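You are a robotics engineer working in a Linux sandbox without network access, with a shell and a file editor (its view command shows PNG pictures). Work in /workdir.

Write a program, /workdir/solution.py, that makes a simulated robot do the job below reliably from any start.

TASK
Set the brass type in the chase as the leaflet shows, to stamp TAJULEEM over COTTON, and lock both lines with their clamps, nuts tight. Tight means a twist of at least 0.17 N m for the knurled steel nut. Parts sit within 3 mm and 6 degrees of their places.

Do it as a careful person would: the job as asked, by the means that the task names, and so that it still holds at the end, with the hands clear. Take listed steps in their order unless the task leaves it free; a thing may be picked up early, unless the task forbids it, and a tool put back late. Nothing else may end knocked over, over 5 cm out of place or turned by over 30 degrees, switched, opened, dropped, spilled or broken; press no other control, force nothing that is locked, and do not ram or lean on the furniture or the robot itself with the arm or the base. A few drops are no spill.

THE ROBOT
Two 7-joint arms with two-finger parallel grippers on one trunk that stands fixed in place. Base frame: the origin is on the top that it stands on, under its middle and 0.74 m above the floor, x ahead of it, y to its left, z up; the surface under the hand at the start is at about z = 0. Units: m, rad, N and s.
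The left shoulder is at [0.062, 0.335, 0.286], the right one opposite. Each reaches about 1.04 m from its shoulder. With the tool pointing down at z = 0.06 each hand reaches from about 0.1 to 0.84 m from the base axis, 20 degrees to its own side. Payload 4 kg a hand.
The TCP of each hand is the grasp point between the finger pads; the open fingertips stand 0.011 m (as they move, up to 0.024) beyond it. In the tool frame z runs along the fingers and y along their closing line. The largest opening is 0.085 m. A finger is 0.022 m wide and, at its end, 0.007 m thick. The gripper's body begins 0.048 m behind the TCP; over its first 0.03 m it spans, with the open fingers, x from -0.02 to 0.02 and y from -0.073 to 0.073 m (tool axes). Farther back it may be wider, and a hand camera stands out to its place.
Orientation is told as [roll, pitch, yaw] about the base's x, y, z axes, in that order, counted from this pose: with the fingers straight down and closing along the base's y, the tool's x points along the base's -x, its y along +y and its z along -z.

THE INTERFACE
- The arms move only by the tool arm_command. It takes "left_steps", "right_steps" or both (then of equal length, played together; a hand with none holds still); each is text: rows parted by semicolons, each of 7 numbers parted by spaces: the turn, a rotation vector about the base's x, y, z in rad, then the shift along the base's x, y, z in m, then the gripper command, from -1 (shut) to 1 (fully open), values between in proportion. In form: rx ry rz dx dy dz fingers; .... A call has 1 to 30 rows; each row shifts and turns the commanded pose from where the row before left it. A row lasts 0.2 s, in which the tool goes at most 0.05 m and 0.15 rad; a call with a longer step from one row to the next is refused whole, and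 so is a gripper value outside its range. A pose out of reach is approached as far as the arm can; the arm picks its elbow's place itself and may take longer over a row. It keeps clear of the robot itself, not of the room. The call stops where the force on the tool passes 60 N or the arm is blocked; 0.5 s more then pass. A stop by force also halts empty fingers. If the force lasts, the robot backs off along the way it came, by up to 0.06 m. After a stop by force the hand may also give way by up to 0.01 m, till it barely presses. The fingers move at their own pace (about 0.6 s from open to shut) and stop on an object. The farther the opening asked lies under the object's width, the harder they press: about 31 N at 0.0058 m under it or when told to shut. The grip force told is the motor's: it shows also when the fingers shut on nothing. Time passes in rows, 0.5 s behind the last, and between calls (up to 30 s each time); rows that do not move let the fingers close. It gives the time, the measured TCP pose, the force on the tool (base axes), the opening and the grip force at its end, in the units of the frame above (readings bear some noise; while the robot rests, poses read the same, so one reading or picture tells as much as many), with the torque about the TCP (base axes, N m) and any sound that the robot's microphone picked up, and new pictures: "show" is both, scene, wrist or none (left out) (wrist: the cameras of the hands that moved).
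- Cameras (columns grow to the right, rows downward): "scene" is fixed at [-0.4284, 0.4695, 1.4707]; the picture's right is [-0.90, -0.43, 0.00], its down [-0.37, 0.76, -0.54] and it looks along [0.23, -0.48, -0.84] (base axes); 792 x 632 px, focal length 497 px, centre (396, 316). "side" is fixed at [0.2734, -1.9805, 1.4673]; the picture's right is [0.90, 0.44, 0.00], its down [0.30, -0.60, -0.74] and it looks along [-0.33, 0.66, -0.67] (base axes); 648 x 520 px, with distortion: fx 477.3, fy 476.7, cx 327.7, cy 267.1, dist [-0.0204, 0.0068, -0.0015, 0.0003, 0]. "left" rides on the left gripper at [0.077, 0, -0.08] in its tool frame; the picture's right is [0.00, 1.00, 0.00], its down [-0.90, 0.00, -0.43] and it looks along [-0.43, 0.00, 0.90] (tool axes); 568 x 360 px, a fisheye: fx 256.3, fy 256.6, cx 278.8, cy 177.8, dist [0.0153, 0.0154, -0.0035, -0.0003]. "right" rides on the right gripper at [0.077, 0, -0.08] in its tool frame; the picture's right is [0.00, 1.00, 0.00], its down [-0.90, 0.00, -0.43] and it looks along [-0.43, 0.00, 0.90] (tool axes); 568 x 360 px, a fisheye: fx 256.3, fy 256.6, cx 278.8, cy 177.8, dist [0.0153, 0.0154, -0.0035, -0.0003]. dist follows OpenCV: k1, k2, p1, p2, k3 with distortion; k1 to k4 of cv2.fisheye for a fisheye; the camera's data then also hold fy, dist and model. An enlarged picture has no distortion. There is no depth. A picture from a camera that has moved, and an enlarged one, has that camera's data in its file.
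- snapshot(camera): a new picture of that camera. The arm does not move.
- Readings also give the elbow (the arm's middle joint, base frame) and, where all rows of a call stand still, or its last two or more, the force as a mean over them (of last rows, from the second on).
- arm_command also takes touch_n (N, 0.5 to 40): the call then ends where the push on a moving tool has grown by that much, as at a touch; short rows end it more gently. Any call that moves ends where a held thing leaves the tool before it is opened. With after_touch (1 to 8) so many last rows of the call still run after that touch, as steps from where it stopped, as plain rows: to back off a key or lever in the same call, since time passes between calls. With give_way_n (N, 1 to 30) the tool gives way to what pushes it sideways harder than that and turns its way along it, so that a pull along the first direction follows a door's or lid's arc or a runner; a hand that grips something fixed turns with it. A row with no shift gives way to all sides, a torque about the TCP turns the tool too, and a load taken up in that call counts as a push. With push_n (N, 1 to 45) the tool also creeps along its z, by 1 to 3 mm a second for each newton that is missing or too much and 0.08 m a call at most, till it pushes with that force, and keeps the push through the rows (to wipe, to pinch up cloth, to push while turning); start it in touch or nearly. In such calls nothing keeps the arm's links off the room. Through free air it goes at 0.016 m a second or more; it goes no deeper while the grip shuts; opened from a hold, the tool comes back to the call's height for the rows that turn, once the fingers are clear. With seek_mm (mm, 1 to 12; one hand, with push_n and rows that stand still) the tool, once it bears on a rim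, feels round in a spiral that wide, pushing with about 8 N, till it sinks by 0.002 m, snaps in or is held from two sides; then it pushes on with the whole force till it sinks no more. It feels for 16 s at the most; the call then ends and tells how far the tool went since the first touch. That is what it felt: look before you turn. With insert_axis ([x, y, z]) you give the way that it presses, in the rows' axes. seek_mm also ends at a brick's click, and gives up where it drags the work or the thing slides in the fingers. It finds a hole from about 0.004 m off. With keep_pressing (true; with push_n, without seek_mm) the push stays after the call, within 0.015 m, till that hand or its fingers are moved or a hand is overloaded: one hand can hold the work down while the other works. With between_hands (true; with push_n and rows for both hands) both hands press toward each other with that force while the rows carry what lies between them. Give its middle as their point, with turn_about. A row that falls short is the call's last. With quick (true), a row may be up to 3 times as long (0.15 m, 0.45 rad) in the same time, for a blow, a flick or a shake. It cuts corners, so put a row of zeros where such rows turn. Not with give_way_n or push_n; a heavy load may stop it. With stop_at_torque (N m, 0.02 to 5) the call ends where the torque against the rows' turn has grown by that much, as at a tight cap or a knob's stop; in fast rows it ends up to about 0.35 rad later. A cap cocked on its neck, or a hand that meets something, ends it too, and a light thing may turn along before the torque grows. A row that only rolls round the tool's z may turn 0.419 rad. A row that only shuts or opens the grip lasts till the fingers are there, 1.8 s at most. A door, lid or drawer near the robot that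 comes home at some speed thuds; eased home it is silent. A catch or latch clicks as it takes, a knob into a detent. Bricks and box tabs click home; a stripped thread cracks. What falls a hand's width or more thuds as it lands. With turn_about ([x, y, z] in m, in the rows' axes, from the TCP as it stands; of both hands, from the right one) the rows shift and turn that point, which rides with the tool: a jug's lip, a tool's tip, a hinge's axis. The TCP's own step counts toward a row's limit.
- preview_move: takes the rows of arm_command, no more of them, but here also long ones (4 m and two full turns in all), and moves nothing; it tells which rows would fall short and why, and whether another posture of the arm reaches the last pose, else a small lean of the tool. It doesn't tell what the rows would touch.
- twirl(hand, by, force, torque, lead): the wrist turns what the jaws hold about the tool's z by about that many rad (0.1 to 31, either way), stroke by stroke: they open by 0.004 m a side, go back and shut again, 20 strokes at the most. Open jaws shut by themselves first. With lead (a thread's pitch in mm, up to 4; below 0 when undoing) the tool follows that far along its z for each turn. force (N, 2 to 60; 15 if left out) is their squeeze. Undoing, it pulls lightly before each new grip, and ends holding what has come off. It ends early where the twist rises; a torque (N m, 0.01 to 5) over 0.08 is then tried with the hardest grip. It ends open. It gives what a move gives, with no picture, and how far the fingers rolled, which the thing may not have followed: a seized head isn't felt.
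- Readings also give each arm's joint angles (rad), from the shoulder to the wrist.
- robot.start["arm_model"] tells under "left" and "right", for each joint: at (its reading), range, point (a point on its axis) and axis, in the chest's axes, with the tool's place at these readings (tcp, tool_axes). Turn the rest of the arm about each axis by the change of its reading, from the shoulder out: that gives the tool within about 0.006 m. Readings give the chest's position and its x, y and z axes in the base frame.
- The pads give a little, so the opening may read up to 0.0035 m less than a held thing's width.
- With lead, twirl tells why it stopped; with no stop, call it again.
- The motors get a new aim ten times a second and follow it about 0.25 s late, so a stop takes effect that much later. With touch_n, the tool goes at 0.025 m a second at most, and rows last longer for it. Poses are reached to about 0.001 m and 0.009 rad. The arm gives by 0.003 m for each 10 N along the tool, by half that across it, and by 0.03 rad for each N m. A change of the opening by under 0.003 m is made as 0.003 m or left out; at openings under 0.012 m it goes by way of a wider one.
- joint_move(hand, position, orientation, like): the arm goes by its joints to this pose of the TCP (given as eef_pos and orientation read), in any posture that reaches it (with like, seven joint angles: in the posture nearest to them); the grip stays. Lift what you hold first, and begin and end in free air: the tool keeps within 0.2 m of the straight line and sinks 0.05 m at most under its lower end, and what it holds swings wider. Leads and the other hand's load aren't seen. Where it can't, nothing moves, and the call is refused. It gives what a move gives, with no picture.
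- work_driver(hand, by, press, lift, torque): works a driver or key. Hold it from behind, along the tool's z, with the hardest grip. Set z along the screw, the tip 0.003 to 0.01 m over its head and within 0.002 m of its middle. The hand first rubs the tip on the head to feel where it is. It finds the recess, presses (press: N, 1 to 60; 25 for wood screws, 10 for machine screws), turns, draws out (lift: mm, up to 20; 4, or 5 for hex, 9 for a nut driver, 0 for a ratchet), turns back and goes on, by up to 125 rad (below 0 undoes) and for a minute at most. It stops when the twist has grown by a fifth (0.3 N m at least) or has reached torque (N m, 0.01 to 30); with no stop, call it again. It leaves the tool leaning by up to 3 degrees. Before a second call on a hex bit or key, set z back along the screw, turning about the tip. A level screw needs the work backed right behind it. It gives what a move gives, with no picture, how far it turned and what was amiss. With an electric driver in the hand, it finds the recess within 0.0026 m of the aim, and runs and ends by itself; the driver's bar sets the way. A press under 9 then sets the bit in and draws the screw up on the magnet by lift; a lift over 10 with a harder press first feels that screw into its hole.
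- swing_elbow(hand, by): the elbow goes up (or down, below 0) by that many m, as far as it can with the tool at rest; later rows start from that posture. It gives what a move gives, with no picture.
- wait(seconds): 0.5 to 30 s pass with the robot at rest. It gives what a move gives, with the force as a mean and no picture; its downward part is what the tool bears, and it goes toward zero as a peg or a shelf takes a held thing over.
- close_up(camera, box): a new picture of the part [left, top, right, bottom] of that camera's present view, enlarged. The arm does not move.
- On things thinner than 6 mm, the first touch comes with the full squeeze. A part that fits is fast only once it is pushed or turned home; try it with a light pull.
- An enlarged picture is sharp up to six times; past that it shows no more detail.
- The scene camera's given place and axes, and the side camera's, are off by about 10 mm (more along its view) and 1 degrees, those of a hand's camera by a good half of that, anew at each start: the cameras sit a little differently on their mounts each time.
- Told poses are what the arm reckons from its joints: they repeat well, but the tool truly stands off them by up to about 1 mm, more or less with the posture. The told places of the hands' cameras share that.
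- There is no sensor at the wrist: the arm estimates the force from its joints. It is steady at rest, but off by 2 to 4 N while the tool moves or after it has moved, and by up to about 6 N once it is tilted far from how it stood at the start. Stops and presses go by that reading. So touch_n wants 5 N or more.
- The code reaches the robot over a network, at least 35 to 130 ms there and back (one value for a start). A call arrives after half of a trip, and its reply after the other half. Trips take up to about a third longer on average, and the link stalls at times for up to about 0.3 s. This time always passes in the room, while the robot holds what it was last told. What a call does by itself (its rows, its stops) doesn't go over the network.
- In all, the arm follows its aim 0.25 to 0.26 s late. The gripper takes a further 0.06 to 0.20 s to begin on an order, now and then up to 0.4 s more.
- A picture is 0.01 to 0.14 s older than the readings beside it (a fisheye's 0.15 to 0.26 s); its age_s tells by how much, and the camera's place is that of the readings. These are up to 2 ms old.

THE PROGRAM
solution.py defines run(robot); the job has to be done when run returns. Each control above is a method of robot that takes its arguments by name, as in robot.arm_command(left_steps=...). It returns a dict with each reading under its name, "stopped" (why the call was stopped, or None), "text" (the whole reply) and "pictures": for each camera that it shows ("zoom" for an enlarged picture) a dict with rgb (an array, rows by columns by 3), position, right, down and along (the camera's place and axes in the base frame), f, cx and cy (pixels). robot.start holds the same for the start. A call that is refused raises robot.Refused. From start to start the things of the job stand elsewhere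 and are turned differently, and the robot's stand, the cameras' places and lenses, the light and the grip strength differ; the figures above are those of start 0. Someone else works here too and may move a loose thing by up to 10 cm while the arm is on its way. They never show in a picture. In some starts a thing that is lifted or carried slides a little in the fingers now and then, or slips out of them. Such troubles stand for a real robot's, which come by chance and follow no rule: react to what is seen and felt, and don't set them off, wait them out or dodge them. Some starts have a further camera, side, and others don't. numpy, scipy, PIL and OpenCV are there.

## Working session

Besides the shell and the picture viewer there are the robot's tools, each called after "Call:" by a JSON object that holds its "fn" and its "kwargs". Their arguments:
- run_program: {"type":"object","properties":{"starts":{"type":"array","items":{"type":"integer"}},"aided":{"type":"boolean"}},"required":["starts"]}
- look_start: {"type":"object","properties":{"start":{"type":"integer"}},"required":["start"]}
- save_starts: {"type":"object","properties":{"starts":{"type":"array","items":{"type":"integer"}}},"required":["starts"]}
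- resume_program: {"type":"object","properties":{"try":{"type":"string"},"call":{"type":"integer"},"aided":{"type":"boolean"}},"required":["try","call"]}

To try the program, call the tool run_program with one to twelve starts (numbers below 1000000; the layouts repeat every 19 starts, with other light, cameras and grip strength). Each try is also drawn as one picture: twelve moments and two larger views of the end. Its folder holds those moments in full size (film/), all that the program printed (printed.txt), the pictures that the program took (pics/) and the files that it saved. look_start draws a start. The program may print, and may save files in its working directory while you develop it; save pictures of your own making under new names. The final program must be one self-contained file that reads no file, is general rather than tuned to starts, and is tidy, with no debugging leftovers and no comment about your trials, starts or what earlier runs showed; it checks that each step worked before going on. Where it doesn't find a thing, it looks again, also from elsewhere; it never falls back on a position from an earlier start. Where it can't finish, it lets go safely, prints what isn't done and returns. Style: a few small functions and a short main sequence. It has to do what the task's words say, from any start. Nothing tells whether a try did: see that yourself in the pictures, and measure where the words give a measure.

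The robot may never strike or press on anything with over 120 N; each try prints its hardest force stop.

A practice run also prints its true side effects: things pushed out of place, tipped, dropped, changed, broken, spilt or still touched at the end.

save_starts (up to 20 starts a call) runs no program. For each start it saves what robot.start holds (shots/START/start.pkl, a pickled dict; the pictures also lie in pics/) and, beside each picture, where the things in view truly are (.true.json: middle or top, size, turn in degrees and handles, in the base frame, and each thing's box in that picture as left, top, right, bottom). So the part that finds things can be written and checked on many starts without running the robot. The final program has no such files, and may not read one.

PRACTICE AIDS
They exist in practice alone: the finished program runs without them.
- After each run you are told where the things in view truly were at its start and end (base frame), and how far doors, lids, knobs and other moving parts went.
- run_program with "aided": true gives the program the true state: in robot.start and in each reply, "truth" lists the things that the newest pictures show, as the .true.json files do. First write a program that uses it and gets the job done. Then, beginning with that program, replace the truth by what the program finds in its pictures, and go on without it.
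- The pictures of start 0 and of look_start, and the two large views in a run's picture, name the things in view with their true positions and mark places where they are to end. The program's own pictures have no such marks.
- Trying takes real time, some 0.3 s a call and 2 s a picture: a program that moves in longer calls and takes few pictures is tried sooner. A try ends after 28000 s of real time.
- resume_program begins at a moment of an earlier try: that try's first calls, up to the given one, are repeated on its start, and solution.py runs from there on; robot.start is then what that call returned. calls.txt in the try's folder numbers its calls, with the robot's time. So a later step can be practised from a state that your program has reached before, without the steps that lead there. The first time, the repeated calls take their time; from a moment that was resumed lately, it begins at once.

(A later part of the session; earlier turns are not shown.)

```bash
cd /workdir; cat src/f_room.py src/g_search.py
```

```text
# ---------------------------------------------------------------- getting about

SWEEP = 0.062    # fingertips clear all that lies on the bench at this height of the TCP
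LEAFLET = 0.21, 0.29, 1.75    # half width, height and slope
TRAY_WALL = 0.011
LOOK = 0.17      # distance of a close look
HAND_POINTS = np.r_[
    grid([-0.011, 0.011], [-0.025, 0.025], [0.02]), grid([-0.02, 0.02], [-0.07, 0, 0.07], [-0.02, -0.07]),
    grid([0.06, 0.1], [-0.025, 0.025], [-0.06, -0.1]), grid([0.09], [-0.05, 0.05], [-0.15, -0.19]),
    [(x, y, z) for x, y in circle(0, 0, 0.045, 6) for z in (-0.1, -0.2, -0.33)]]


class Room:
    """The two arms and the tall things that they have to keep away from."""

    def __init__(self, robot):
        self.robot = robot
        self.arms = [Arm(robot, name) for name in ('left', 'right')]
        self.middle = self.leaflet = self.chase = None
        self.sightings, self.filled, self.load = [], [], None
        self.doubt, self.chance = 0.0, np.random.default_rng(0)

    def clearance(self, poses):
        """How far the hand is, in each pose, from the leaflet, the robot's columns and the work place's borders."""
        points = all_moved(poses, HAND_POINTS)
        x, y, z = np.moveaxis(moved(inv(self.middle), points), -1, 0)
        side, back, up = np.moveaxis(moved(inv(self.leaflet), points), -1, 0)
        gaps = [np.max([np.abs(side) - LEAFLET[0], (up - LEAFLET[2] * back) / 2, z - LEAFLET[1]], axis=0),
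                np.max([0.54 - x, (z - LEAFLET[2] * (y - 0.07)) / 2, z - LEAFLET[1]], axis=0),
                np.maximum(0.49 - x, z - 0.07), x + 0.6, 0.38 - y, points[..., 0] + 0.1,
                norm(points[..., :2], axis=-1) - np.where(z < 0.15, 0.065, 0.045)]
        gaps += [norm(points[..., :2] - arm.shoulder[:2], axis=-1) - 0.055 for arm in self.arms]
        return np.min(gaps, axis=(0, 2))

    def empty_slots(self):
        return [slot for slot in SLOTS if slot not in self.filled]

    def wanted(self):
        """The faces by which the missing parts may be known, for each material."""
        missing = [slot.shape for slot in self.empty_slots()]
        faces = [face for face in FACES if face.shape in missing + BLOCKS]
        return {shape.material: [face for face in faces if face.shape.material == shape.material] for shape in missing}

    def covers(self, chase):
        """The parts that are in their slots."""
        return [slot.at(chase @ slot.pose) for slot in self.filled]

    def solids(self, chase):
        return [Part(CHASE.faces[0], chase), *self.covers(chase)]

    def free(self, points, views):
        """Which points are in open air: above everything, or with bare bench or tray showing behind them."""
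        free = points[..., 2] > 0.08
        points = points[~free]
        height = points[..., 2] - BENCH_TOP
        lowness = np.max([sampled(view.lowness, view.pixels(points), cv2.INTER_NEAREST) for view in views], axis=0)
        tallest = np.where(moved(inv(self.middle), points)[..., 0] > 0.46, 0.08, 0.04)
        floor = np.choose(lowness, [tallest, TRAY_WALL, 0])
        on_chase = (np.abs(moved(inv(self.chase), points)[..., :2]) < CHASE.high[:2] + 4 * MM).all(-1)
        clear = height > np.where(on_chase, 0, floor) + 1.2 * MM
        clear[on_chase] &= outside(self.solids(self.chase), points[on_chase], 1.2 * MM)
        free[~free] = clear
        return free

    def effort(self, arm, poses):
        """What it costs to bring the hand to each pose; 9 and more where it can't be done."""
        strain, gap = arm.strain(poses), self.clearance(poses)
        turn = np.arccos(np.clip((np.einsum('nij,ij->n', poses[:, :3, :3], arm.pose[:3, :3]) - 1) / 2, -1, 1))
        lean = np.arccos(np.clip(-poses[:, 2, 2], -1, 1))
        barred = (strain > 1) | (gap < 0.004) | (lean > 1.15) | (not arm.usable)
        return (9 * barred + 0.5 * np.minimum(strain, 1) + 15 * np.maximum(0.03 - gap, 0)
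                + np.maximum(lean, 3 * lean - 1.6) + (0.4 if arm.parked else 0.07 * turn))

    def route(self, arm, start, goal):
        """The lowest path from one pose to another that is clear and in reach, or None."""
        for height, inward in itertools.product((SWEEP + 0.02, 0.15, 0.23, 0.33), (0, 0.1)):
            above = [start.copy(), goal.copy()]
            for pose in above:
                if pose[2, 3] < height:
                    toward = (arm.shoulder - pose[:3, 3]) * [1, 1, 0]
                    pose[:3, 3] += inward * toward / norm(toward) + (height - pose[2, 3]) * EZ
            roll = arm.roll if start is arm.pose else arm.posture(start)[2]
            path = np.concatenate([arm.way(start, above[0]), arm.wound_way(*above, roll), arm.way(above[1], goal)])
            gap, stretch = self.clearance(path), arm.posture(path)[0]
            if gap.min() > min(0.015, gap[0] - 0.002, gap[-1] - 0.002) and stretch.max() < 0.722:
                return path
        return None

    def park(self, arm):
        goal = frame(arm.shoulder * [1, 1, 0] + [0.52, 0, 0.66], -0.8 * EY) @ frame(turn=np.pi * EZ) @ DOWN
        path = self.route(arm, arm.pose, goal)
        if path is None or not arm.follow(path, rest=0):
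            out = arm.wrist(arm.pose) * [1, 1, 0]
            ease = np.clip(0.42 - norm(out), -0.06, 0.06) * out / norm(out)
            arm.follow([frame(ease + max(z - arm.pose[2, 3], 0) * EZ) @ arm.pose for z in (0.16, 0.45)])
        if arm.pose[2, 3] > 0.15:
            arm.untwist(goal)
        if arm.pose[2, 3] < 0.4:
            raise Trouble(f'the {arm.name} arm could not get out of the way')
        arm.parked = True

    def travel(self, arm, goal):
        """Brings one hand to a pose in free air, after parking the other; tells whether it got there."""
        for other in self.arms:
            if other is not arm and not other.parked:
                self.park(other)
        for again in (False, True):
            if (again or abs(arm.joints[2]) > 1.3) and not self.load:
                self.park(arm)
            path, last = self.route(arm, arm.pose, goal), arm.parked or self.load
            if path is not None:
                arm.parked = False
                arm.follow(path, rest=2)
                if arm.settle(goal):
                    return True
            if last:
                break
        return False

    def look(self, point, distance, radius, cost, arms=None):
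        """An enlarged picture of a point; cost(rays, poses) rates the lines of sight."""
        poses = LOOKING.copy()
        rays = np.einsum('nij,nj->ni', poses[:, :3, :3], SIGHTS)
        poses[:, :3, 3] = point - distance * rays - poses[:, :3, :3] @ LENS
        lowest = (poses[:, 2, :3] @ HAND_POINTS.T).min(1) + poses[:, 2, 3]
        arms = arms or self.arms
        costs = np.array([self.effort(arm, poses) + cost(rays, poses) + 9 * (lowest < 0.05) for arm in arms])
        for _ in range(6):
            which, best = np.unravel_index(costs.argmin(), costs.shape)
            arms[which].grip = WIDEST
            if costs[which, best] < 9 and self.travel(arms[which], poses[best]):
                return arms[which].view(point, radius)
            costs[which, norm(poses[:, :3, 3] - poses[best, :3, 3], axis=1) < 0.05] = 99
        return None


def looking_poses():
    """Turns of the tool, each with a line of sight in the tool's frame that passes above the fingers."""
    leans = [(0, 0, 0)] + [(size * np.cos(a), size * np.sin(a), 0) for size in (0.3, 0.6) for a in np.arange(8) * np.pi / 4]
    turns = [frame(turn=lean) @ frame(turn=yaw * EZ) @ DOWN for lean in leans for yaw in np.arange(12) * np.pi / 6]
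    sights = np.array([(0, 0, 1), (-0.22, 0, 1), (-0.47, 0, 1), (-0.2, 0.45, 1), (-0.2, -0.45, 1)])
    sights /= norm(sights, axis=1, keepdims=True)
    return np.repeat(turns, len(sights), axis=0), np.tile(sights, (len(turns), 1))


LOOKING, SIGHTS = looking_poses()


def along(direction, weight=2.0):
    return lambda rays, poses: weight * norm(rays - np.divide(direction, norm(direction)), axis=1)


def aside(view, point):
    """Rates lines of sight to a point by how well they pair with that of a view."""
    first = (point - view.pose[:3, 3]) / norm(point - view.pose[:3, 3])
    return lambda rays, poses: 4 * np.abs(norm(rays - first, axis=1) - 0.46) + 1 + rays[:, 2]


# ---------------------------------------------------------------- finding the chase

def chase_in(view):
    """The rough pose of the chase: a grey oblong of its size with bench on both sides."""
    points = plan_points(frame([0.4, 0, RAILS * MM]), 0.5, 0.8, 2 * MM)
    grey = cv2.morphologyEx(np.uint8(view.material_at(points) == STEEL), cv2.MORPH_CLOSE, np.ones((3, 3)))
    grey = cv2.morphologyEx(grey, cv2.MORPH_OPEN, np.ones((15, 15)))
    for outline in cv2.findContours(grey, cv2.RETR_EXTERNAL, cv2.CHAIN_APPROX_SIMPLE)[0]:
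        (x, y), size, angle = cv2.minAreaRect(outline)
        if (np.abs(2 * MM * np.sort(size)[::-1] - CHASE.size[:2]) < [0.022, 0.018]).all():
            pose = frame([*points[round(y), round(x), :2], BENCH_TOP], np.radians(angle + 90 * np.argmax(size)) * EZ)
            beside = moved(pose, grid(np.linspace(-0.08, 0.08, 5), [-0.07, 0.07], [0]))
            if np.mean(view.material_at(beside) == BENCH) > 0.5:
                return pose
    return None


def find_chase(room):
    """Looks for the chase and the leaflet behind it, turning the raised hands until both show."""
    views = []
    for roll in (None, 0, 1.6, -1.6, 2.8, -2.8):
        for arm in room.arms:
            if roll is not None:
                lift = np.clip(0.4 - arm.pose[2, 3], 0, 0.1) * EZ
                arm.follow([frame(s * lift) @ arm.pose @ frame(turn=s * (roll - arm.roll) * EZ) for s in (0.5, 1)])
            views.append(arm.view())
        poses = [pose @ frame(turn=turn * EZ) for pose in map(chase_in, views) if pose is not None for turn in (0, np.pi)]
        score, room.leaflet, room.middle = max(((*find_leaflet(pose, views), pose) for pose in poses),
                                               key=lambda found: found[0], default=(0, None, None))
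        if score > 0.7:
            return
    raise Stuck('the chase was not found')


def find_leaflet(middle, views):
    """Finds the leaflet by its foot, a long straight border of the bench's green behind the chase."""
    step, found = 0.005, []
    x, y = np.meshgrid(np.arange(-49, 50) * step, np.arange(-4, 5) * step)
    pattern = np.where(np.abs(x) < LEAFLET[0], np.sign(y), -1.0 * (y < 0.011)).astype(np.float32)
    for yaw in np.radians(np.arange(-16, 17, 2)):
        plane = middle @ frame([0, 0.15, 0.02], yaw * EZ)
        points = plan_points(plane, 0.55, 0.13, step)
        materials = np.array([view.material_at(points) for view in views])
        covered = np.where((materials == BENCH).any(0), -1, (materials != UNSEEN).any(0)).astype(np.float32)
        _, score, _, (column, row) = cv2.minMaxLoc(cv2.matchTemplate(covered, pattern, cv2.TM_CCORR))
        found.append((score / np.abs(pattern).sum(), frame(points[row + 4, column + 49], yaw_of(plane) * EZ)))
    return max(found, key=lambda pair: pair[0])


def calibrate(room, arm):
    """Finds how the hand's camera sits on its mount, and where the chase is, from pictures all round it."""
    start = room.middle if room.chase is None else room.chase
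    bearing = np.arctan2(*(start[:3, 3] - arm.shoulder)[1::-1])
    views = []
    for yaw, side, lean, distance in [(0.9, 0, 0, 0.19), (2, 1, 0, 0.27), (3.1, 0, 0.6, 0.24), (4.2, -1, 0, 0.22),
                                      (5.3, 0, 0.3, 0.2)]:
        turn = (frame(turn=(bearing + yaw) * EZ) @ frame(turn=-lean * EY) @ DOWN)[:3, :3]
        sight = along(turn @ [-0.22, 0.45 * side, 1])
        views.append(room.look(moved(start, [0, 0, RAILS * MM]), distance, 0.125, arms=[arm],
                               cost=lambda rays, poses: sight(rays, poses) + 2 * norm(poses[:, :3, :3] - turn, axis=(1, 2))))
    views = [view for view in views if view]

    def placed(x, view):
        return view.pose @ frame(x[:3], x[3:6]) @ inv(view.pose) @ start @ frame([x[6], x[7], 0], x[8] * EZ)

    if len(views) < 3:
        return False
    blurs = np.repeat([8, 6, 4, 3, 2, 1.4, 1, 0.6, 0.4, 0.3], 2)
    x = align(CHASE, views, placed, np.repeat([0.006, 0.012, 0.01, 0.05], [3, 3, 2, 1]), blurs)
    arm.camera_fix = arm.camera_fix @ inv(frame(x[:3], x[3:6]))
    poses = [start @ frame([x[6], x[7], 0], (x[8] + turn) * EZ) for turn in (0, np.pi)]
    fits = [np.mean([chase_seen(view, pose)[1] for view in views]) for pose in poses]
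    print(arm.name, 'calibration', np.round(fits, 3), (x[:3] / MM).round(1), np.degrees(x[3:6]).round(2))  # DEV
    if max(fits) > 0.4 and room.chase is None:
        room.chase = poses[np.argmax(fits)]
    return max(fits) > 0.4


def chase_seen(view, chase, covers=()):
    """Where one view takes the chase to be, and how well it fits there."""
    def placed(x, _):
        return chase @ frame(x[:3], x[3:])

    spread = np.repeat([1.5 * MM, 0.004], 3)
    pose = placed(align(CHASE, [view], placed, spread, (1.5, 1.5, 1, 1, 0.6, 0.4, 0.3, 0.25), covers), view)
    return pose, edge_share(view, pose, CHASE, covers)


# ---------------------------------------------------------------- searching the bench

# Where to look from above, in the chase's frame: first nowhere, then all over the bench, then farther out.
SEARCHES = [((), ()), ((0.39, 0.13, -0.13, -0.39), (-0.19, 0.07)), ((-0.48, -0.25, 0, 0.25, 0.45), (-0.3, -0.07, 0.15))]


def survey(room, middles):
    """Notes all the parts that show from high above some points."""
    for middle in middles:
        view = room.look(middle, 0.38, 0.18, along(-EZ))
        if view:
            found = spot(view, middle, 0.27, room.wanted(), room.solids(room.chase))
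            room.sightings = distinct(room.sightings + [part for part in found if belongs(room, part)])


def belongs(room, part):
    x, y, _ = moved(inv(room.middle), part.middle)
    return abs(x) < 0.58 and -0.42 < y < 0.32 and room.clearance(frame(part.middle + 0.03 * EZ)[None] @ DOWN) > -0.06


def tiles(room, xs, ys):
    points = moved(room.middle, np.reshape([(x, y, 0) for k, x in enumerate(xs) for y in ys[::(-1) ** k]], (-1, 3)))
    return np.maximum(points, [0.14, -9, -9])


def examine(room, sighting):
    """A close look at a thing from above and from aside; a fallen sort is read from all sides."""
    point, radius, faces = sighting.middle, 0.028 + sighting.shape.size[0] / 2, room.wanted()[sighting.shape.material]
    top = room.look(point, LOOK, radius, along(-EZ))
    if top is None:
        return None
    wide = top.arm.view()
    guess = guesses(top, point, faces, 20 * MM)[0]
    if guess.score < 0.5:
        return None
    second = room.look(guess.middle, LOOK, radius, aside(top, guess.middle), [top.arm])
    part = second and identify([top, second], guess.middle, faces)
    if not part or part.score < SURE:
        return None
    if part.name == 'block':
        looks = (room.look(part.middle, LOOK, radius, along(-plane[:3, 2] - EZ, 4)) for plane in sides(part))
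        part = next(filter(None, (read_sides(part, view, faces) for view in looks if view)), part)
    part.views.append(wide)
    return part


def look_by_chase(room, point, distance, radius, sight):
    """An enlarged picture of a point, whose camera's place is set right by the chase, if that shows."""
    wide = room.look(point, distance, 0.125, along(room.chase[:3, :3] @ sight, 4))
    if wide is None:
        return None
    seen, fit = chase_seen(wide, room.chase, room.covers(room.chase))
    view = wide.arm.view(point, radius) if radius < 0.125 else wide
    if fit > 0.25:
        view.told = room.chase @ inv(seen) @ view.told
    return view


def looks_round(room, point, distance, radius):
    sights = [(0, 0, -1), (0.45, 0.3, -1), (-0.45, 0.3, -1)]
    return list(filter(None, (look_by_chase(room, point, distance, radius, sight) for sight in sights)))


def find_fallen(room, shape, middle, half_x, half_y):
    """Finds a part that lies any way up within some distance of a point, by its edges."""
    plane, known = frame([*middle[:2], 0.025], turn_of(room.chase)), room.solids(room.chase)
    far = looks_round(room, plane[:3, 3], 0.33, 0.125)
    rough = far and locate(plain_shape(shape), far, known, plan_points(plane, half_x, half_y, 0.8 * MM).reshape(-1, 3))
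    print('located', shape.name, rough and (round(rough.score, 2), (moved(inv(room.chase), rough.middle) / MM).round(1), rough.pose[2, :3].round(2)))  # DEV
    close = rough and rough.score > 0.35 and looks_round(room, rough.middle, LOOK, 0.02 + shape.size[0] / 2)
    if not close:
        return None
    turns = grid([0, 1, 2, 3], [0, 2]) * np.pi / 2 if shape.material == BRASS else [(0, 0)]
    poses = [frame(rough.middle, turn_of(rough.pose)) @ frame(turn=a * EX) @ frame(turn=b * EZ) @ frame(-shape.middle)
             for a, b in turns]
    part = max((fitted(Part(shape.faces[0], pose), close, covers=known, on_bench=False, shake=0.3 * MM) for pose in poses),
               key=lambda part: part.score)
    print('  close', round(part.score, 2), (moved(inv(room.chase), part.middle) / MM).round(1), part.pose[2, :3].round(2))  # DEV
    room.robot.note('fallen', room.robot.n, shape.name, shape.size, part.pose, part.score)  # DEV
    part.views, part.fallen = close + far + [close[-1].arm.view()], True
    return part if part.score > (0.3 if shape.name == 'nut' else 0.36) else None


def find(room, name):
    """Finds a loose part, or else a fallen sort that can't be read; searches the bench anew if need be."""
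    shape = SHAPES[name]
    for xs, ys in SEARCHES:
        survey(room, tiles(room, xs, ys))
        examined, unread, unclear = [], [], []
        while True:
            left = [part for part in room.sightings if part.shape.material == shape.material
                    and (part.name in (name, 'block') or xs and not part.views)
                    and all(norm(part.middle - place) > 8 * MM for place in examined)]
            if not left:
                break
            sighting = min(left, key=lambda part: part.rank() + (part.name != name))
            room.sightings.remove(sighting)
            part = examine(room, sighting)
            examined += [thing.middle for thing in (sighting, part) if thing]
            print('examined', sighting.name, sighting.middle.round(3), round(sighting.score, 2), '->', part and (part.name, round(part.score, 2)))  # DEV
            if part is None:
                unclear.append(sighting)
                survey(room, [sighting.middle] if sighting.name == name and sighting.score > 0.8 else [])
            elif part.name == name:
                return part
            else:
                room.sightings.append(part)
                unread += [part] * (part.name == 'block')
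        if unread:
            return unread[0]
    places = [(room.chase[:3, 3], 0.11, 0.06)] + [(part.middle, 0.03, 0.03) for part in sorted(unclear, key=Part.rank)[:6]]
    part = next(filter(None, (find_fallen(room, shape, *place) for place in places)), None)
    if part is None:
        raise Stuck(f'no {name} was found')
    return part
```

```bash
cd /workdir; cat src/h_handle.py
```

```text
# ---------------------------------------------------------------- choosing a hold

PITCH, TIGHT, PROBE = 1 * MM, 0.17, 0.7    # the thread, the least twist in N m, the turn that tests it
SLACK = 4 * MM    # between each open finger and the part
Plan = collections.namedtuple('Plan', 'cost arm grip width goal')


def finger_points(width, slack):
    """Points on the outside of the fingers, in the tool's frame."""
    ys = width / 2 + slack + np.array([0, 4, 8]) * MM
    return grid(np.linspace(-0.011, 0.011, 7), [*ys, *-ys], tip_reach(width) - np.array([0, 4, 8, 13, 19, 26]) * MM)


def hand_points(width):
    """Points on the open fingers, and a little way outside the rest of the hand."""
    links = grid([-0.022, 0.022], np.array([-1, -0.5, 0.5, 1]) * (width / 2 + 0.04), [-0.008, -0.03])
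    body = [(x, y, z) for x, y in circle(0, 0, 0.05) for z in -np.arange(0.085, 0.25, 0.018)]
    return np.r_[finger_points(width, SLACK) * [1.1, 1, 1], links, HAND_POINTS[4:24] * [1.12, 1.12, 1] + [0, 0, 0.006], body]


def closing_lines(part):
    """How the fingers may close: along one of the part's axes, or level on the edges of a tilted part.

    Gives each line, a direction across it, and how far above the part's middle the pads are of use.
    """
    up = part.pose[2, :3]
    lines = [(np.eye(3)[k], np.eye(3)[k - 1], 1) for k in range(2 if part.name == 'clamp' else 3)]
    if np.abs(up).max() < 0.97:
        lines += [(line / norm(line), up, 2 * MM) for line in np.cross(up, np.eye(3)) if norm(line) > 0.4]
    return lines


def holds(part):
    """For each way that the hand may point: poses of the tool in the part's frame, and how poorly each holds."""
    shape = part.shape
    cloud = shape.cloud - shape.middle
    for (line, across, top), sign, angle in itertools.product(closing_lines(part), (1, -1), np.arange(0, 360, 10)):
        y = sign * line
        z = Rotation.from_rotvec(np.radians(angle) * y).apply(across)
        if part.pose[2, :3] @ z > -0.48:
            continue
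        turn, width = np.c_[np.cross(y, z), y, z], 2 * np.abs((shape.corners - shape.middle) @ y).max()
        face = (cloud[(np.abs(cloud @ y) < 0.76 * MM) & (cloud @ z > -top)] @ turn)[:, ::2]
        face = np.unique(face.round(5), axis=0)
        offsets = grid(np.arange(-24, 25, 1.0) * MM, face[:, 1].min() + np.arange(3, 17) * MM)
        apart = face - offsets[:, None]
        touching = (np.abs(apart[..., 0]) < 0.011) & (apart[..., 1] < 0)
        area = 2.25 * touching.sum(1) + 1e-3
        poor = 60 / area + 20 * np.abs(touching @ face[:, 0] * 2.25 / area) + 12 * np.abs(offsets[:, 0])
        poses = np.tile(frame(), (len(offsets), 1, 1))
        poses[:, :3, :3] = turn
        poses[:, :3, 3] = shape.middle + (offsets - [0, tip_reach(width)]) @ turn[:, ::2].T
        order = np.argsort(poor)[:np.sum(area > 55)]
        for spin in shape.alike[:3 if shape.name == 'nut' and part.pose[2, 2] > 0.97 else 1]:
            yield spin @ poses[order], poor[order], width


def best_plan(room, part, goals, suits, extra=None):
    """The easiest way to take a part to one of the goals, which differ only in place and bearing."""
    plans = []
    for grips, poor, width in holds(part):
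        fit = suits(goals[0] @ grips, width)
        if fit.any():
            fit[fit] = room.free(all_moved(part.pose @ grips[fit], hand_points(width)), part.views).all(1)
        if fit.any():
            shut = all_moved(part.pose @ grips[fit], finger_points(width, 0))
            fit[fit] = (outside(room.solids(room.chase), shut, 0.8 * MM) & (shut[..., 2] > 0)).all(1)
        if fit.any():
            grip = grips[fit.argmax()]
            for arm in room.arms:
                costs = poor[fit.argmax()] + room.effort(arm, (part.pose @ grip)[None]) + room.effort(arm, goals @ grip)
                costs += room.doubt * room.chance.random(len(goals)) + (0 if extra is None else extra(goals @ grip, width))
                plans.append(Plan(costs.min(), arm, grip, width, goals[costs.argmin()]))
    for plan in sorted([plan for plan in plans if plan.cost < 8], key=lambda plan: plan.cost):
        if room.route(plan.arm, part.pose @ plan.grip, frame(0.03 * EZ) @ plan.goal @ plan.grip) is not None:
            return plan
    return None


def seating_plan(room, part, slot):
    """A plan that takes a part straight to its slot, with the hand upright and clear of the type before it."""
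    def suits(tools, width):
        local = inv(room.chase @ slot.pose) @ tools
        upright = local[:, 2, 2] < -0.999
        if part.name == 'nut':
            return upright & (norm(local[:, :2, 3], axis=1) < 0.1 * MM)
        tips = all_moved(local, finger_points(width, 0))
        return (upright & (np.abs(local[:, 1, 1]) > 0.999) & (tips[..., 0].max(1) < part.shape.high[0] - 1.5 * MM)
                & (tips[..., 2].min(1) > (RAILS + 1.9) * MM - slot.pose[2, 3]))

    goals = room.chase @ slot.pose @ part.shape.alike
    plans = [best_plan(room, part, group, suits) for group in ([goals] if part.name == 'nut' else goals[:, None])]
    return min(filter(None, plans), key=lambda plan: plan.cost, default=None)


def resting_poses(part, turn_over):
    """How a part may be put down on the bench, in order of choice: upright, as it lies, or on a side.

    It may be left leaning the way it lay, but so little that it settles on the side that is meant.
    """
    up, shape = part.pose[2, :3], part.shape
    lying = np.eye(3)[np.abs(up).argmax()] * np.sign(up[np.abs(up).argmax()])
    upright = max((pose[:3, 2] for pose in shape.alike), key=up.__matmul__)
    choices = [EX, EY, lying] if turn_over or up @ upright < -0.7 else [upright, lying]
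    for axis in (axis for axis in choices if np.abs(axis) @ shape.size < 0.03):
        lean = up - (up @ axis) * axis
        if norm(lean) > 0.2:
            safe = 0.5 / np.max(np.abs(lean) / shape.size) / (np.abs(axis) @ shape.size)
            axis = axis + lean * min(safe, 0.5 / norm(lean), 1 / max(up @ axis, 0.01))
        pose = frame()
        pose[:3, :3] = Rotation.align_vectors([EZ], [axis])[0].as_matrix()
        yield frame([*-moved(pose, shape.middle)[:2], -moved(pose, shape.corners)[:, 2].min()]) @ pose


def shifting_plan(room, part, turn_over):
    """A plan that takes a part to a bare spot near the chase."""
    view = room.look(tiles(room, [0], [-0.1])[0], 0.38, 0.2, along(-EZ))
    if view is None:
        return None
    views = [view, view.arm.view()]
    spots = moved(room.middle, grid(np.arange(-6, 7) * 0.04, [-0.2, -0.17, -0.14, -0.11, -0.09, 0.09], [0]))
    disc = np.array([(*point, 2 * MM) for scale in (0.2, 0.45, 0.7, 1) for point in circle(0, 0, scale, 16)])
    spots = spots[room.free(spots[:, None] + disc * [*[0.022 + part.shape.size[0] / 2] * 2, 1], views).all(1)]
    hands = np.array([[frame(place + 0.04 * EZ, yaw * EZ) @ DOWN for yaw in np.arange(8) * np.pi / 4]
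                      for place in [room.chase[:3, 3], *spots]])
    efforts = np.array([np.median([room.effort(arm, poses) for poses in hands], axis=1) for arm in room.arms])
    awkward = (efforts[:, :1] + efforts[:, 1:]).min(0) + 2 * norm(spots - room.chase[:3, 3], axis=1)
    sites = np.array([frame(spot, yaw * EZ) for spot in spots for yaw in np.arange(12) * np.pi / 6])

    def suits(tools, width):
        return all_moved(tools, hand_points(width))[..., 2].min(1) > BENCH_TOP + 1.5 * MM

    def extra(tools, width):
        return np.repeat(awkward, 12) + 9 * ~room.free(all_moved(tools, hand_points(width)), views).all(1)

    plans = (best_plan(room, part, sites @ rest, suits, extra) for rest in resting_poses(part, turn_over) if len(sites))
    return next(filter(None, plans), None)


# ---------------------------------------------------------------- handling

def reach(room, arm, pose):
    if not room.travel(arm, pose):
        raise Trouble(f'the {arm.name} hand did not get there')


def backed(pose, distance):
    return pose @ frame(-distance * EZ)


def withdraw(arm):
    """Draws the fingers straight back, and a leaning hand then upward."""
    back = backed(arm.pose, 0.035)
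    arm.follow([back, frame(0.05 * norm(back[:2, 2]) * EZ) @ back], pace=0.03)


def check_hold(part, plan):
    least = part.shape.size.min() if part.fallen else plan.width
    if not least - 4 * MM < plan.arm.opening < plan.width + 3 * MM:
        raise Trouble(f'the {part.name} is not in the fingers')


def take(room, part, plan):
    """Picks a part up, after a last look from right above it."""
    arm = plan.arm
    arm.grip = plan.width + 2 * SLACK
    reach(room, arm, backed(part.pose @ plan.grip, 0.035))
    view = arm.view(part.middle, 0.02 + part.shape.size[0] / 2)
    seen = fitted(part, [view], SLIGHT, room.solids(room.chase), on_bench=not part.fallen)
    print('take', arm.name, round(plan.cost, 2), 'seen', round(seen.score, 2), ((seen.middle - part.middle) / MM).round(1))  # DEV
    if seen.score < (0.2 if part.fallen else 0.45):
        raise Trouble(f'the {part.name} is no longer where it was')
    goal = frame((seen.middle - part.middle) * [1, 1, 0]) @ part.pose @ plan.grip
    arm.follow([backed(goal, 0.022)], rest=0)
    arm.follow([goal], rest=2, touch_n=9)
    if not near(arm.pose, goal, 2 * MM, 0.03):
        raise Trouble(f'the fingers met something beside the {part.name}')
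    room.load, room.sightings = (part, plan), [other for other in room.sightings if norm(other.middle - part.middle) > 0.012]
    arm.set_grip(0)
    print('gripped', round(arm.opening / MM, 1), round(plan.width / MM, 1), (inv(goal) @ arm.pose)[:3, 3].round(4))  # DEV
    check_hold(part, plan)
    if not arm.follow([frame(0.02 * EZ) @ arm.pose], pace=0.02, rest=0, touch_n=20):
        let_go(room, arm)
        raise Trouble(f'the {part.name} is caught')


def in_hand(room, part, plan):
    """Where the part sits in the fingers, as a picture shows it."""
    arm = plan.arm
    expected = part.at(arm.pose @ inv(plan.grip))
    check_hold(part, plan)
    view = arm.view(expected.middle, 0.02 + part.shape.size[0] / 2)
    tries = [expected, match(part.face, view, expected.pose @ part.face.pose, 8 * MM)]
    return max((fitted(guess, [view], GRIPPED, on_bench=False) for guess in tries), key=lambda part: part.score)


def loosen_grip(arm):
    arm.set_grip(min(max(arm.opening, 0.012) + 2 * SLACK + 2 * MM, WIDEST))


def let_go(room, arm):
    loosen_grip(arm)
    room.load = None
    withdraw(arm)


def put_down(room, part, plan):
    """Stands the part in the hand on the bench."""
    arm, tool = plan.arm, plan.goal @ plan.grip
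    reach(room, arm, frame(0.03 * EZ) @ tool)
    check_hold(part, plan)
    arm.follow([frame(2 * MM * EZ) @ tool], touch_n=7)
    arm.feel(-EZ, 8 * MM)
    let_go(room, arm)
    room.sightings.append(Part(part.face, plan.goal, 1.0))


def drag(room, part):
    """Draws a part that can't be gripped along the chase, under the shut fingertips."""
    way = room.chase[:3, 0] * (-15 * MM if moved(inv(room.chase), part.middle)[0] > -0.045 else 15 * MM)
    top = moved(part.pose, part.shape.corners)[:, 2].max()
    poses = np.array([frame([*part.middle[:2], top + tip_reach(0)], (yaw_of(room.chase) + turn) * EZ) @ DOWN
                      for turn in (-np.pi / 2, np.pi / 2)])
    arm, pose = min(itertools.product(room.arms, poses), key=lambda pair: room.effort(pair[0], pair[1][None]))
    arm.grip = 1 * MM
    reach(room, arm, backed(pose, 0.03))
    arm.follow([backed(pose, 2 * MM)], touch_n=8)
    if arm.feel(-EZ, 10 * MM):
        arm.follow([frame(way) @ arm.aim], pace=0.004, touch_n=15)
    withdraw(arm)


class Target:
    """The pose of the tool that brings the part, as it is held, into its slot; found while hovering near it."""

    def __init__(self, room, part, plan, back=0):
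        arm = plan.arm
        reach(room, arm, frame((0.042 - plan.goal[2, 3]) * EZ - back * MM * room.chase[:3, 0]) @ plan.goal @ plan.grip)
        held = in_hand(room, part, plan)
        self.chase, fit = chase_below(room, arm, held)
        slid = inv(arm.pose @ inv(plan.grip)) @ held.pose
        print('aim', round(held.score, 2), (slid[:3, 3] / MM).round(1), np.degrees(turn_of(slid)).round(1), 'chase', round(fit, 2), ((inv(room.chase) @ self.chase)[:3, 3] / MM).round(1), np.degrees(turn_of(inv(room.chase) @ self.chase)).round(2))  # DEV
        if held.score < 0.45 or fit < 0.3:
            raise Trouble(f'the {part.name} could not be made out over the chase')
        self.goal = self.chase @ inv(room.chase) @ plan.goal
        if near(slid, frame(), 1, 0.03):
            self.tool = frame(moved(self.goal, part.shape.middle) - held.middle) @ arm.pose
        else:
            self.tool = self.goal @ inv(held.pose) @ arm.pose
        if not outside(room.solids(self.chase), moved(self.tool, finger_points(plan.width, 0)), 0.3 * MM).all():
            raise Trouble(f'the {part.name} has slid too far in the fingers')

    def at(self, *offset):
        """The tool's pose, shifted by some mm along the chase's axes."""
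        return frame(self.chase[:3, :3] @ offset * MM) @ self.tool

    def height(self, arm):
        return (arm.pose - self.tool)[2, 3] / MM

    def report(self, arm, what):  # DEV
        print(' ', what, ((inv(self.chase) @ arm.pose - inv(self.chase) @ self.tool)[:3, 3] / MM).round(1), arm.force.round(1))  # DEV


def chase_below(room, arm, cover):
    return chase_seen(arm.view(moved(arm.pose, [0.05, 0, 0.05]), 0.1), room.chase, room.covers(room.chase) + [cover])


def lower(arm, target, x, name):
    """Lowers what the hand holds until it bears on the floor of the channel."""
    arm.follow([target.at(x, 0, 2)], touch_n=8)
    felt = arm.feel(-EZ, 8 * MM)
    target.report(arm, 'floor')  # DEV
    if not felt or target.height(arm) > 4:
        arm.follow([target.at(x, 0, 34)])
        raise Trouble(f'the {name} did not go in')


def seat_type(room, part, plan):
    """Lowers a piece into its channel and slides it up to the piece before it."""
    arm, target, forward = plan.arm, Target(room, part, plan, back=5), room.chase[:3, 0]
    arm.follow([target.at(-5, 0, 28)])
    lower(arm, target, -5, part.name)
    height = target.height(arm) + 1.4
    arm.follow([target.at(-5, 0, height)], rest=0)
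    arm.follow([target.at(-0.5, 0, height)], pace=0.003)
    arm.feel(forward, 5 * MM)
    target.report(arm, 'slid')  # DEV
    arm.follow([frame(-1 * MM * forward - 1.8 * MM * EZ) @ arm.aim])
    let_go(room, arm)


def onto_stud(room, part, plan):
    """Lowers a clamp or a nut until the stud is in its hole."""
    arm, top = plan.arm, STUD_TOP - (plan.goal - room.chase)[2, 3] / MM
    for x, y in [(0, 0), (0, 0), *circle(0, 0, 1.5, 4)]:
        target = Target(room, part, plan)
        arm.follow([target.at(x, y, top + 4)])
        arm.feel(-EZ, 9.6 * MM)
        target.report(arm, 'stud')  # DEV
        if target.height(arm) < top - 1.2 and (part.name == 'nut' or in_hand(room, part, plan).pose[2, 2] > 0.998):
            return target
    raise Trouble(f'the {part.name} did not go onto its stud')


def seat_clamp(room, part, plan):
    lower(plan.arm, onto_stud(room, part, plan), 0, part.name)
    let_go(room, plan.arm)


def roll_range(room, arm):
    """How far back and ahead the hand can roll where it is."""
    turns = np.arange(-70, 71) / 10
    gaps = room.clearance(np.array([arm.pose @ frame(turn=turn * EZ) for turn in [0, *turns]]))
    barred = turns[(gaps[1:] < min(0.012, gaps[0] - 0.002)) | (np.abs(turns + arm.roll) > 2.85)]
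    return barred[barred < 0].max() + 0.1, barred[barred > 0].min() - 0.1


def roll(arm, angle, depth=0.0, **options):
    return arm.follow([arm.aim @ frame(s * depth * EZ, s * angle * EZ) for s in np.arange(1, 9) / 8], **options)


def is_tight(arm, slack):
    """Turns on in small steps. A nut is tight when it takes the twist and the pads ride over its knurl."""
    readings = []
    for _ in range(10):
        roll(arm, PROBE / 10)
        readings.append((arm.twist - slack, arm.opening))
    twists, openings = np.transpose(readings)
    print('  twists', round(slack, 2), twists.round(2), (openings * 1e4 - 200).round())  # DEV
    return twists.max() > 1.2 * TIGHT and np.abs(np.diff(openings)).sum() > 1.2 * MM


def seat_nut(room, part, plan):
    """Puts a nut on its stud and screws it down, stroke by stroke, until two holds in a row find it tight."""
    arm = plan.arm
    place = moved(onto_stud(room, part, plan).goal, [0, 0, 5 * MM + tip_reach(plan.width)])
    room.load, turned, proofs = None, 0.0, 0
    while proofs < 2 and turned < 14 * 2 * np.pi:
        loosen_grip(arm)
        arm.follow([frame(place - arm.aim[:3, 3]) @ arm.aim], rest=0)
        roll(arm, max(roll_range(room, arm)[0], -1.2 if proofs else -5))
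        slack, stroke = arm.twist, 0.2 if proofs else np.clip(roll_range(room, arm)[1] - PROBE, 0, 4)
        arm.set_grip(0)
        check_hold(part, plan)
        roll(arm, stroke, 1 * MM + PITCH * stroke / (2 * np.pi))
        proofs = proofs + 1 if is_tight(arm, slack) else 0
        turned += stroke + PROBE
    let_go(room, arm)
    if proofs < 2:
        raise Stuck('a nut does not get tight')


# ---------------------------------------------------------------- checking

def shows_in(slot, room, chase, view):
    """Whether a picture shows the part in its slot."""
    expected = slot.at(chase @ slot.pose)
    others = [part for part in room.solids(chase) if not near(part.pose, expected.pose, 1 * MM, 0.1)]
    seen = fitted(expected, [view], LOOSE / 2, others, on_bench=False)
    off = inv(expected.pose) @ seen.pose  # DEV
    print('sits', slot.name, round(seen.score, 2), (off[:3, 3] / MM).round(1), np.degrees(turn_of(off)).round(1))  # DEV
    return seen.score > (0.5 if slot.name == 'clamp' else 0.65) and near(seen.pose, expected.pose, 2 * MM, 0.07)


def misplaced(room, slots):
    """The slots in which the part does not show from any of several sides."""
    for sight in ([0, 0.2, -1], [0.3, -0.2, -1], [-0.3, 0, -1]):
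        unseen, slots = list(slots), []
        while unseen:
            middle = unseen[0].middle
            view = look_by_chase(room, moved(room.chase, middle + 0.01 * EZ), LOOK, 0.07, sight)
            close = [slot for slot in unseen if norm(slot.middle - middle) < 0.06]
            unseen = [slot for slot in unseen if slot not in close]
            slots += [slot for slot in close if not (view and shows_in(slot, room, room.chase, view))]
    return slots


def sits_right(room, arm, slot):
    """Whether the part shows in its slot, from where the hand is or else from farther off."""
    part = slot.at(room.chase @ slot.pose)
    chase, view = chase_below(room, arm, part)[0], arm.view(part.middle, 0.02 + part.shape.size[0] / 2)
    return shows_in(slot, room, chase, view) or not misplaced(room, [slot])
```

```bash
cd /workdir; cat src/z_main.py; cat dev/try1.py dev/logger.py dev/build.sh dev/ed.py
```

```text
# ---------------------------------------------------------------- the job

LINES = {CHANNEL: [*'TAJULEEM'], -CHANNEL: ['spacer', *'COTTON', 'spacer']}
ATTEMPTS = 15
PLAY = 0.15    # mm left between neighbours


def layout():
    """The parts at their poses in the chase, in the leaflet's order."""
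    places = []
    for y, names in LINES.items():
        widths = np.array([SHAPES[name].size[0] / MM + PLAY for name in names])
        places += [(name, x, y, FLOOR) for name, x in zip(names, STOP - widths.cumsum() + widths / 2)]
    places += [('clamp', STUD - HOLE, y, FLOOR) for y in LINES] + [('nut', STUD, y, FLOOR + TAIL) for y in LINES]
    return [Part(SHAPES[name].faces[0], frame(np.multiply(place, MM))) for name, *place in places]


SLOTS = layout()


def empty_hand(room):
    """After a mishap: puts back what is still in the fingers, and draws the hand up."""
    if room.load:
        part, plan = room.load
        try:
            check_hold(part, plan)
            put_down(room, part, plan._replace(goal=part.pose))
        except Trouble:
            let_go(room, plan.arm)
    for arm in room.arms:
        if arm.pose[2, 3] < SWEEP:
            withdraw(arm)


def stand_clear(room):
    with contextlib.suppress(Trouble, room.robot.Refused):
        empty_hand(room)
        for arm in room.arms:
            if room.chase is not None and not arm.parked:
                room.park(arm)


def shift(room, part, turn_over=False):
    """Carries a part to a bare spot on the bench."""
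    plan = shifting_plan(room, part, turn_over)
    print('shift', turn_over, plan and plan.goal[:3, 3].round(3))  # DEV
    if plan is None:
        if part.fallen:
            drag(room, part)
        raise Trouble(f'there is no way to take hold of the {part.name}')
    take(room, part, plan)
    put_down(room, part, plan)


def clear_chase(room, shape):
    """Carries a part that lies loose on the chase to the bench."""
    for failures in range(8):
        part, room.doubt = find_fallen(room, shape, room.chase[:3, 3], 0.11, 0.06), 0.15 * failures
        if part is None:
            return
        try:
            shift(room, part)
        except Trouble as trouble:
            print('Trying again:', trouble)
            empty_hand(room)


def undo_knocked(room):
    """Takes each unlocked line apart again, as far as the first part that is out of place."""
    for y in LINES:
        line = [slot for slot in room.filled if slot.middle[1] * y > 0]
        wrong = misplaced(room, line) if line and line[-1].name != 'nut' else []
        while set(wrong) & set(line):
            print('unlocking', line[-1].name)  # DEV
            room.filled.remove(line[-1])
            clear_chase(room, line.pop().shape)


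def recover(room, shape, places):
    """After a mishap: empties the hand, clears the chase, and looks at the bench round the hand and some places."""
    places = [arm.pose[:3, 3] * [1, 1, 0] for arm in room.arms if not arm.parked] + places
    empty_hand(room)
    clear_chase(room, shape)
    undo_knocked(room)
    survey(room, places)


def advance(room, slot, tries):
    """Brings a part to its slot; or first to a bare spot, if the hand can't do it in one go."""
    part, room.doubt = find(room, slot.name), 0.1 * tries
    plan = part.name == slot.name and not part.fallen and tries % 5 < 4 and seating_plan(room, part, slot)
    try:
        if not plan:
            return shift(room, part, turn_over=part.name == 'block' and tries % 2)
        take(room, part, plan)
        {'clamp': seat_clamp, 'nut': seat_nut}.get(slot.name, seat_type)(room, part, plan)
        if not sits_right(room, plan.arm, slot):
            raise (Stuck if slot.name == 'nut' else Trouble)(f'the {slot.name} does not sit right')
        room.filled.append(slot)
    except Trouble as trouble:
        print('Trying again:', trouble)
        recover(room, SHAPES.get(part.name, slot.shape), [part.middle])


def fill_chase(room):
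    tries = collections.Counter()
    while room.empty_slots():
        slot = room.empty_slots()[0]
        if tries[slot] == ATTEMPTS:
            raise Stuck(f'the {slot.name} could not be set')
        with contextlib.suppress(Trouble):
            advance(room, slot, tries[slot])
        tries[slot] += 1


def get_ready(room):
    find_chase(room)
    for arm in room.arms:
        arm.usable = calibrate(room, arm) or calibrate(room, arm)
    if room.chase is None:
        raise Stuck('the chase could not be measured')


def run(robot):
    room = Room(robot)
    try:
        get_ready(room)
        fill_chase(room)
        wrong = misplaced(room, SLOTS)
        print('Out of place: ' + ', '.join(slot.name for slot in wrong) if wrong else 'Both lines are locked.')
    except (Stuck, Trouble, robot.Refused) as reason:
        print(f'Stopped, as {reason}. Not done:', ', '.join(slot.name for slot in room.empty_slots()))
    stand_clear(room)


_run, _Room, _get_ready, _advance = run, Room, get_ready, advance
def Room(robot):
    return resumed(robot)[0] if STATE else _Room(Logged(robot))
def get_ready(room):
    if not STATE: _get_ready(room)
LAST = 20
def advance(room, slot, tries):
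    k = SLOTS.index(slot)
    if k >= LAST: raise Stuck('practice ends here')
    if tries == 0: print('==', k, slot.name, 'call', room.robot.n, 'cpu', round(_time.process_time())); save_state(room, k)
    room.now = k, tries
    _advance(room, slot, tries)
    if len(room.filled) == 20: print('== 20 call', room.robot.n); save_state(room, 20)
def run(robot):
    _run(robot)
    print(' ' * 3000)


import pickle as _pickle, time as _time
class Logged:
    """dev only: records every call and reply"""
    def __init__(self, robot):
        self._r = robot; self.start = robot.start; self.Refused = robot.Refused
        self._f = open('log.pkl', 'wb'); self.n = 0; self.truth = robot.start.get('truth')
        self._put('start', {}, robot.start)
    def _put(self, name, kw, reply):
        if isinstance(reply, dict):
            reply = dict(reply)
            reply['pictures'] = {c: {**p, 'rgb': cv2.imencode('.png', p['rgb'])[1]} for c, p in reply.get('pictures', {}).items()}
        _pickle.dump((name, kw, reply), self._f); self._f.flush()
    def note(self, *what): _pickle.dump(('note', {}, what), self._f); self._f.flush()
    def __getattr__(self, name):
        def call(**kw):
            self.n += 1
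            try: reply = getattr(self._r, name)(**kw)
            except self.Refused as e:
                self._put(name, kw, str(e)); raise
            self._put(name, kw, reply); self.last = reply
            if reply.get('truth'): self.truth = reply['truth']
            return reply
        return call


def save_state(room, k):
    start = dict(room.robot.start); start.pop('truth', None)
    start['pictures'] = {c: {**p, 'rgb': p['rgb'].shape} for c, p in start['pictures'].items()}
    room.robot.note('state', room.robot.n, k, dict(
        start=start, room=(room.middle, room.leaflet, room.chase), locked=[(s.name, s.pose) for s in room.filled],
        sightings=[(FACES.index(p.face), p.pose, p.score) for p in room.sightings if p.face in FACES],
        arms=[{a: getattr(arm, a) for a in ('camera_fix', 'bench_colour', 'grip', 'parked', 'aim', 'usable')} for arm in room.arms]))


def resumed(robot):
    import base64, zlib
    n, k, state = _pickle.loads(zlib.decompress(base64.b64decode(STATE)))
    now, start = robot.start, state['start']
    start['pictures'] = {c: {**p, 'rgb': np.zeros(p['rgb'], np.uint8)} for c, p in start['pictures'].items()}
    class Shim:
        def __getattr__(self, name): return start if name == 'start' else getattr(robot, name)
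    room = _Room(Logged(Shim())); room.robot.n = n
    room.middle, room.leaflet, room.chase = state['room']
    room.filled = [slot for slot in SLOTS if any(np.allclose(slot.pose, p) for _, p in state['locked'])]
    room.sightings = [Part(FACES[f], p, s) for f, p, s in state['sightings']]
    for arm, values in zip(room.arms, state['arms']):
        arm.read(now); arm.__dict__.update(values)
    return room, k
STATE = None
#!/bin/bash
# usage: build.sh [tail]  -> core.py (clean) and solution.py (clean + dev tail)
cd /workdir
cat src/*.py > dev/core.py
if [ -n "$1" ]; then cat dev/core.py dev/logger.py dev/$1 > solution.py; else cp dev/core.py solution.py; fi
python3 -m py_compile solution.py && wc -l dev/core.py
def sub(f,a,b):
    f='/workdir/'+f; s=open(f).read(); assert s.count(a)==1,(f,a,s.count(a)); open(f,'w').write(s.replace(a,b))
def cut(f,a,b,new):
    f='/workdir/'+f; s=open(f).read(); i=s.index(a); j=s.index(b,i) if b else len(s); open(f,'w').write(s[:i]+new+s[j:])
```

```bash
cd /workdir; python3 dev/story.py 032_start7 | head -150; cat dev/t30.py dev/t31.py dev/fallen.py
```

```text
## 032_start7 lcal0.471 rcal0.558 
0T@29: T shift R2.4 !T is no longer where it was; loc0.36 [0.27 @2,-47,23] T L1.4 
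1A@113: A L1.1 
2J@141: J shift L2.2 J L1.1 
3U@190: U L0.8 
4L@218: L L1.0 
5E@246: E shift L1.9 E L1.2 
6E@295: block>E shift L2.5 !fingers are empty; loc0.38 [0.25 @-42,-48,45] block>0 block>0 block>O block>0 block>E shift L2.6 E shift L4.7 E L1.4 
7M@450: M shift R5.1 M shift L2.8 M shift L1.9 M L1.1 
8spacer@548: spacer shift L3.1 spacer L2.0 
9C@596: block>0 block>0 block>C shift L1.9 C shift L2.4 C shift L2.0 C shift L4.8 C shift L2.2 C L1.6 
10O@766: O L1.5 
11T@794: T shift R2.5 T shift L1.9 T L1.5 
12T@870: T L1.2 
13O@898: O L1.1 
14N@926: N L1.1 
15spacer@952: spacer shift L3.0 spacer L1.9 
16clamp@1006: clamp L1.7 
17clamp@1038: clamp shift L3.1 clamp L1.8 
18nut@1093: nut shift L3.2 nut L0.6 
19nut@1304: nut shift L3.1 !fingers are empty; loc0.41 [0.35 @60,-56,3] shift-NONE !there is no way to take hold of nut; loc0.41 [0.36 @54,-56,3] shift-NONE !there is no way to take hold of nut; loc0.39 [0.32 @-39,-57,15] shift L3.3 !nut is no longer where it was; loc0.38 [0.3 @-16,-57,14] shift L3.3 !nut is no longer where it was; loc0.4 [0.32 @-12,-56,4] shift L2.8 !nut is no longer where it was; loc0.39 [0.28 @-52,-56,13] nut shift L3.6 !fingers are empty; loc0.4 [0.36 @48,-57,6] shift L3.2 !nut is no longer where it was; loc0.39 [0.36 @50,-57,13] shift L2.5 !nut is no longer where it was; loc0.4 [0.31 @-34,-57,12] shift L3.4 !nut is no longer where it was; loc0.39 [0.36 @44,-57,3] shift-NONE !there is no way to take hold of nut; loc0.4 [0.4 @50,-56,3] shift-NONE !there is no way to take hold of nut; loc0.41 [0.36 @77,-56,4] shift-NONE !there is no way to take hold of nut; loc0.39 [0.33 @54,-56,3] shift-NONE !there is no way to take hold of nut; loc0.4 [0.31 @-49,-57,9] shift-NONE !there is no way to take hold of nut; nut shift L3.7 !fingers are empty; loc0.4 [0.32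 @-40,-57,6] shift-NONE !there is no way to take hold of nut; loc0.39 [0.31 @-52,-57,11] shift-NONE !there is no way to take hold of nut; loc0.41 [0.36 @72,-56,4] shift-NONE !there is no way to take hold of nut; loc0.41 [0.39 @49,-56,3] shift-NONE !there is no way to take hold of nut; loc0.4 [0.38 @46,-57,5] shift-NONE !there is no way to take hold of nut; loc0.41 [0.39 @45,-57,4] shift-NONE !there is no way to take hold of nut; loc0.41 [0.32 @-37,-56,4] shift-NONE !there is no way to take hold of nut; loc0.4 [0.3 @20,-57,11] shift-NONE !there is no way to take hold of nut; nut shift L3.7 nut shift L2.1 nut shift L2.7 nut L1.0 
20call@: Both lines are locked.
# replays find_fallen on recorded pictures
import sys,time; sys.path.insert(0,'/workdir/dev')
from logs import *
d='runs/'+sys.argv[1]; L=load(d); ims=[]; k=0; jobs=[]
for n,_,r in L:
    if n=='note' and r[0]=='state': k=r[2]
    if n=='note' and r[0]=='fallen': jobs.append((k,r))
for i in [int(a) for a in sys.argv[2:]] or range(len(jobs)):
    k,(_,n,name,size,pose,score)=jobs[i]; room,V=resumed_views(d,n-40,n+1); room.filled=SLOTS[:k]
    vs=list(V.values())[-10:]; it=iter(vs); room.look=lambda *a,**k: next(it)
    for a in room.arms: a.view=lambda *a: next(it)
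    room.robot=types.SimpleNamespace(note=lambda *a:0,n=0)
    shape=SLOTS[k].shape; t=time.time()
    p=find_fallen(room,shape,room.chase[:3,3],0.11,0.06); print('   was',round(score,2),round(time.time()-t),'s')
    for v in p.views[:2]:
        im=cv2.resize(overlay(v,shape,p.pose),(200,200),interpolation=cv2.INTER_AREA); cv2.putText(im,f'{i}',(4,18),0,.6,(0,255,255),2); ims.append(im)
mont(ims,6,'/workdir/m1.png')
# re-plans a seating offline: run, slot, which examination (by place)
import sys,time; sys.path.insert(0,'/workdir/dev')
from logs import *
def examinations(d,k):
    st={r[2]:r[1] for n,_,r in load(d) if n=='note' and r[0]=='state'}
    room,V=resumed_views(d,st[k],st.get(k+1,10**9)); room.filled=SLOTS[:k]; ns=list(V); out=[]
    for i,n in enumerate(ns[1:-1],1):
        if V[n].picture.get('model')=='fisheye' and ns[i-1]==n-1:
            top=V[n-1]; size=top.image.shape[1::-1]
            p=top.on_level(moved(top.pose,[(size[0]/2-top.picture['cx'])/top.picture['f'],(size[1]/2-top.picture['cy'])/top.picture['f'],1]),0.012)
            if abs(norm(p-top.pose[:3,3])-LOOK)<0.02 and top.picture['f']>400: out.append((n,p,top,V[ns[i+1]],V[n]))
    return room,V,out
if __name__=='__main__':
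    room,V,ex=examinations('runs/'+sys.argv[1],int(sys.argv[2])); slot=SLOTS[int(sys.argv[2])]
    for a in room.arms: a.parked=True
    ims=[]
    for n,p,top,second,wide in ex:
        part=identify([top,second],p,room.wanted()[slot.shape.material])
        if not part or part.score<SURE: continue
        part.views.append(wide); plan=seating_plan(room,part,slot) if part.name==slot.name else None
        print(n,part.name,part.middle.round(3),round(part.score,2),plan and (plan.arm.name,round(plan.cost,2)))
        ims.append(cv2.resize(bgr(wide),(400,254)))
    mont(ims,3,'/workdir/m1.png')
# overlays of located parts: usage run [indices]
import sys; sys.path.insert(0,'/workdir/dev')
from logs import *
d='runs/'+sys.argv[1]; notes=[r for n,k,r in load(d) if n=='note' and r[0]=='fallen']
pick=[int(a) for a in sys.argv[2:]] or range(len(notes)); ims=[]
for i in pick:
    _,n,name,size,pose,score=notes[i]; room,V=resumed_views(d,n-8,n+12)
    shape=plain_shape(min((s for s in SHAPES.values() if s.material==BRASS),key=lambda s:abs(s.size[0]-size[0]))) if name=='block' else SHAPES[name]
    zoom=[(k,v) for k,v in V.items() if v.picture.get('model')!='fisheye' and v.picture['f']/norm(v.pose[:3,3]-pose[:3,3])>3500]
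    print(i,n,name,round(score,2),[k for k,_ in zoom])
    for k,v in (zoom+zoom[-1:]*4)[:4]:
        im=cv2.resize(overlay(v,shape,pose),(300,300),interpolation=cv2.INTER_AREA); cv2.putText(im,f'{i}:{k}',(4,18),0,.6,(0,255,255),2); ims.append(im)
mont(ims,4,'/workdir/m1.png')
```

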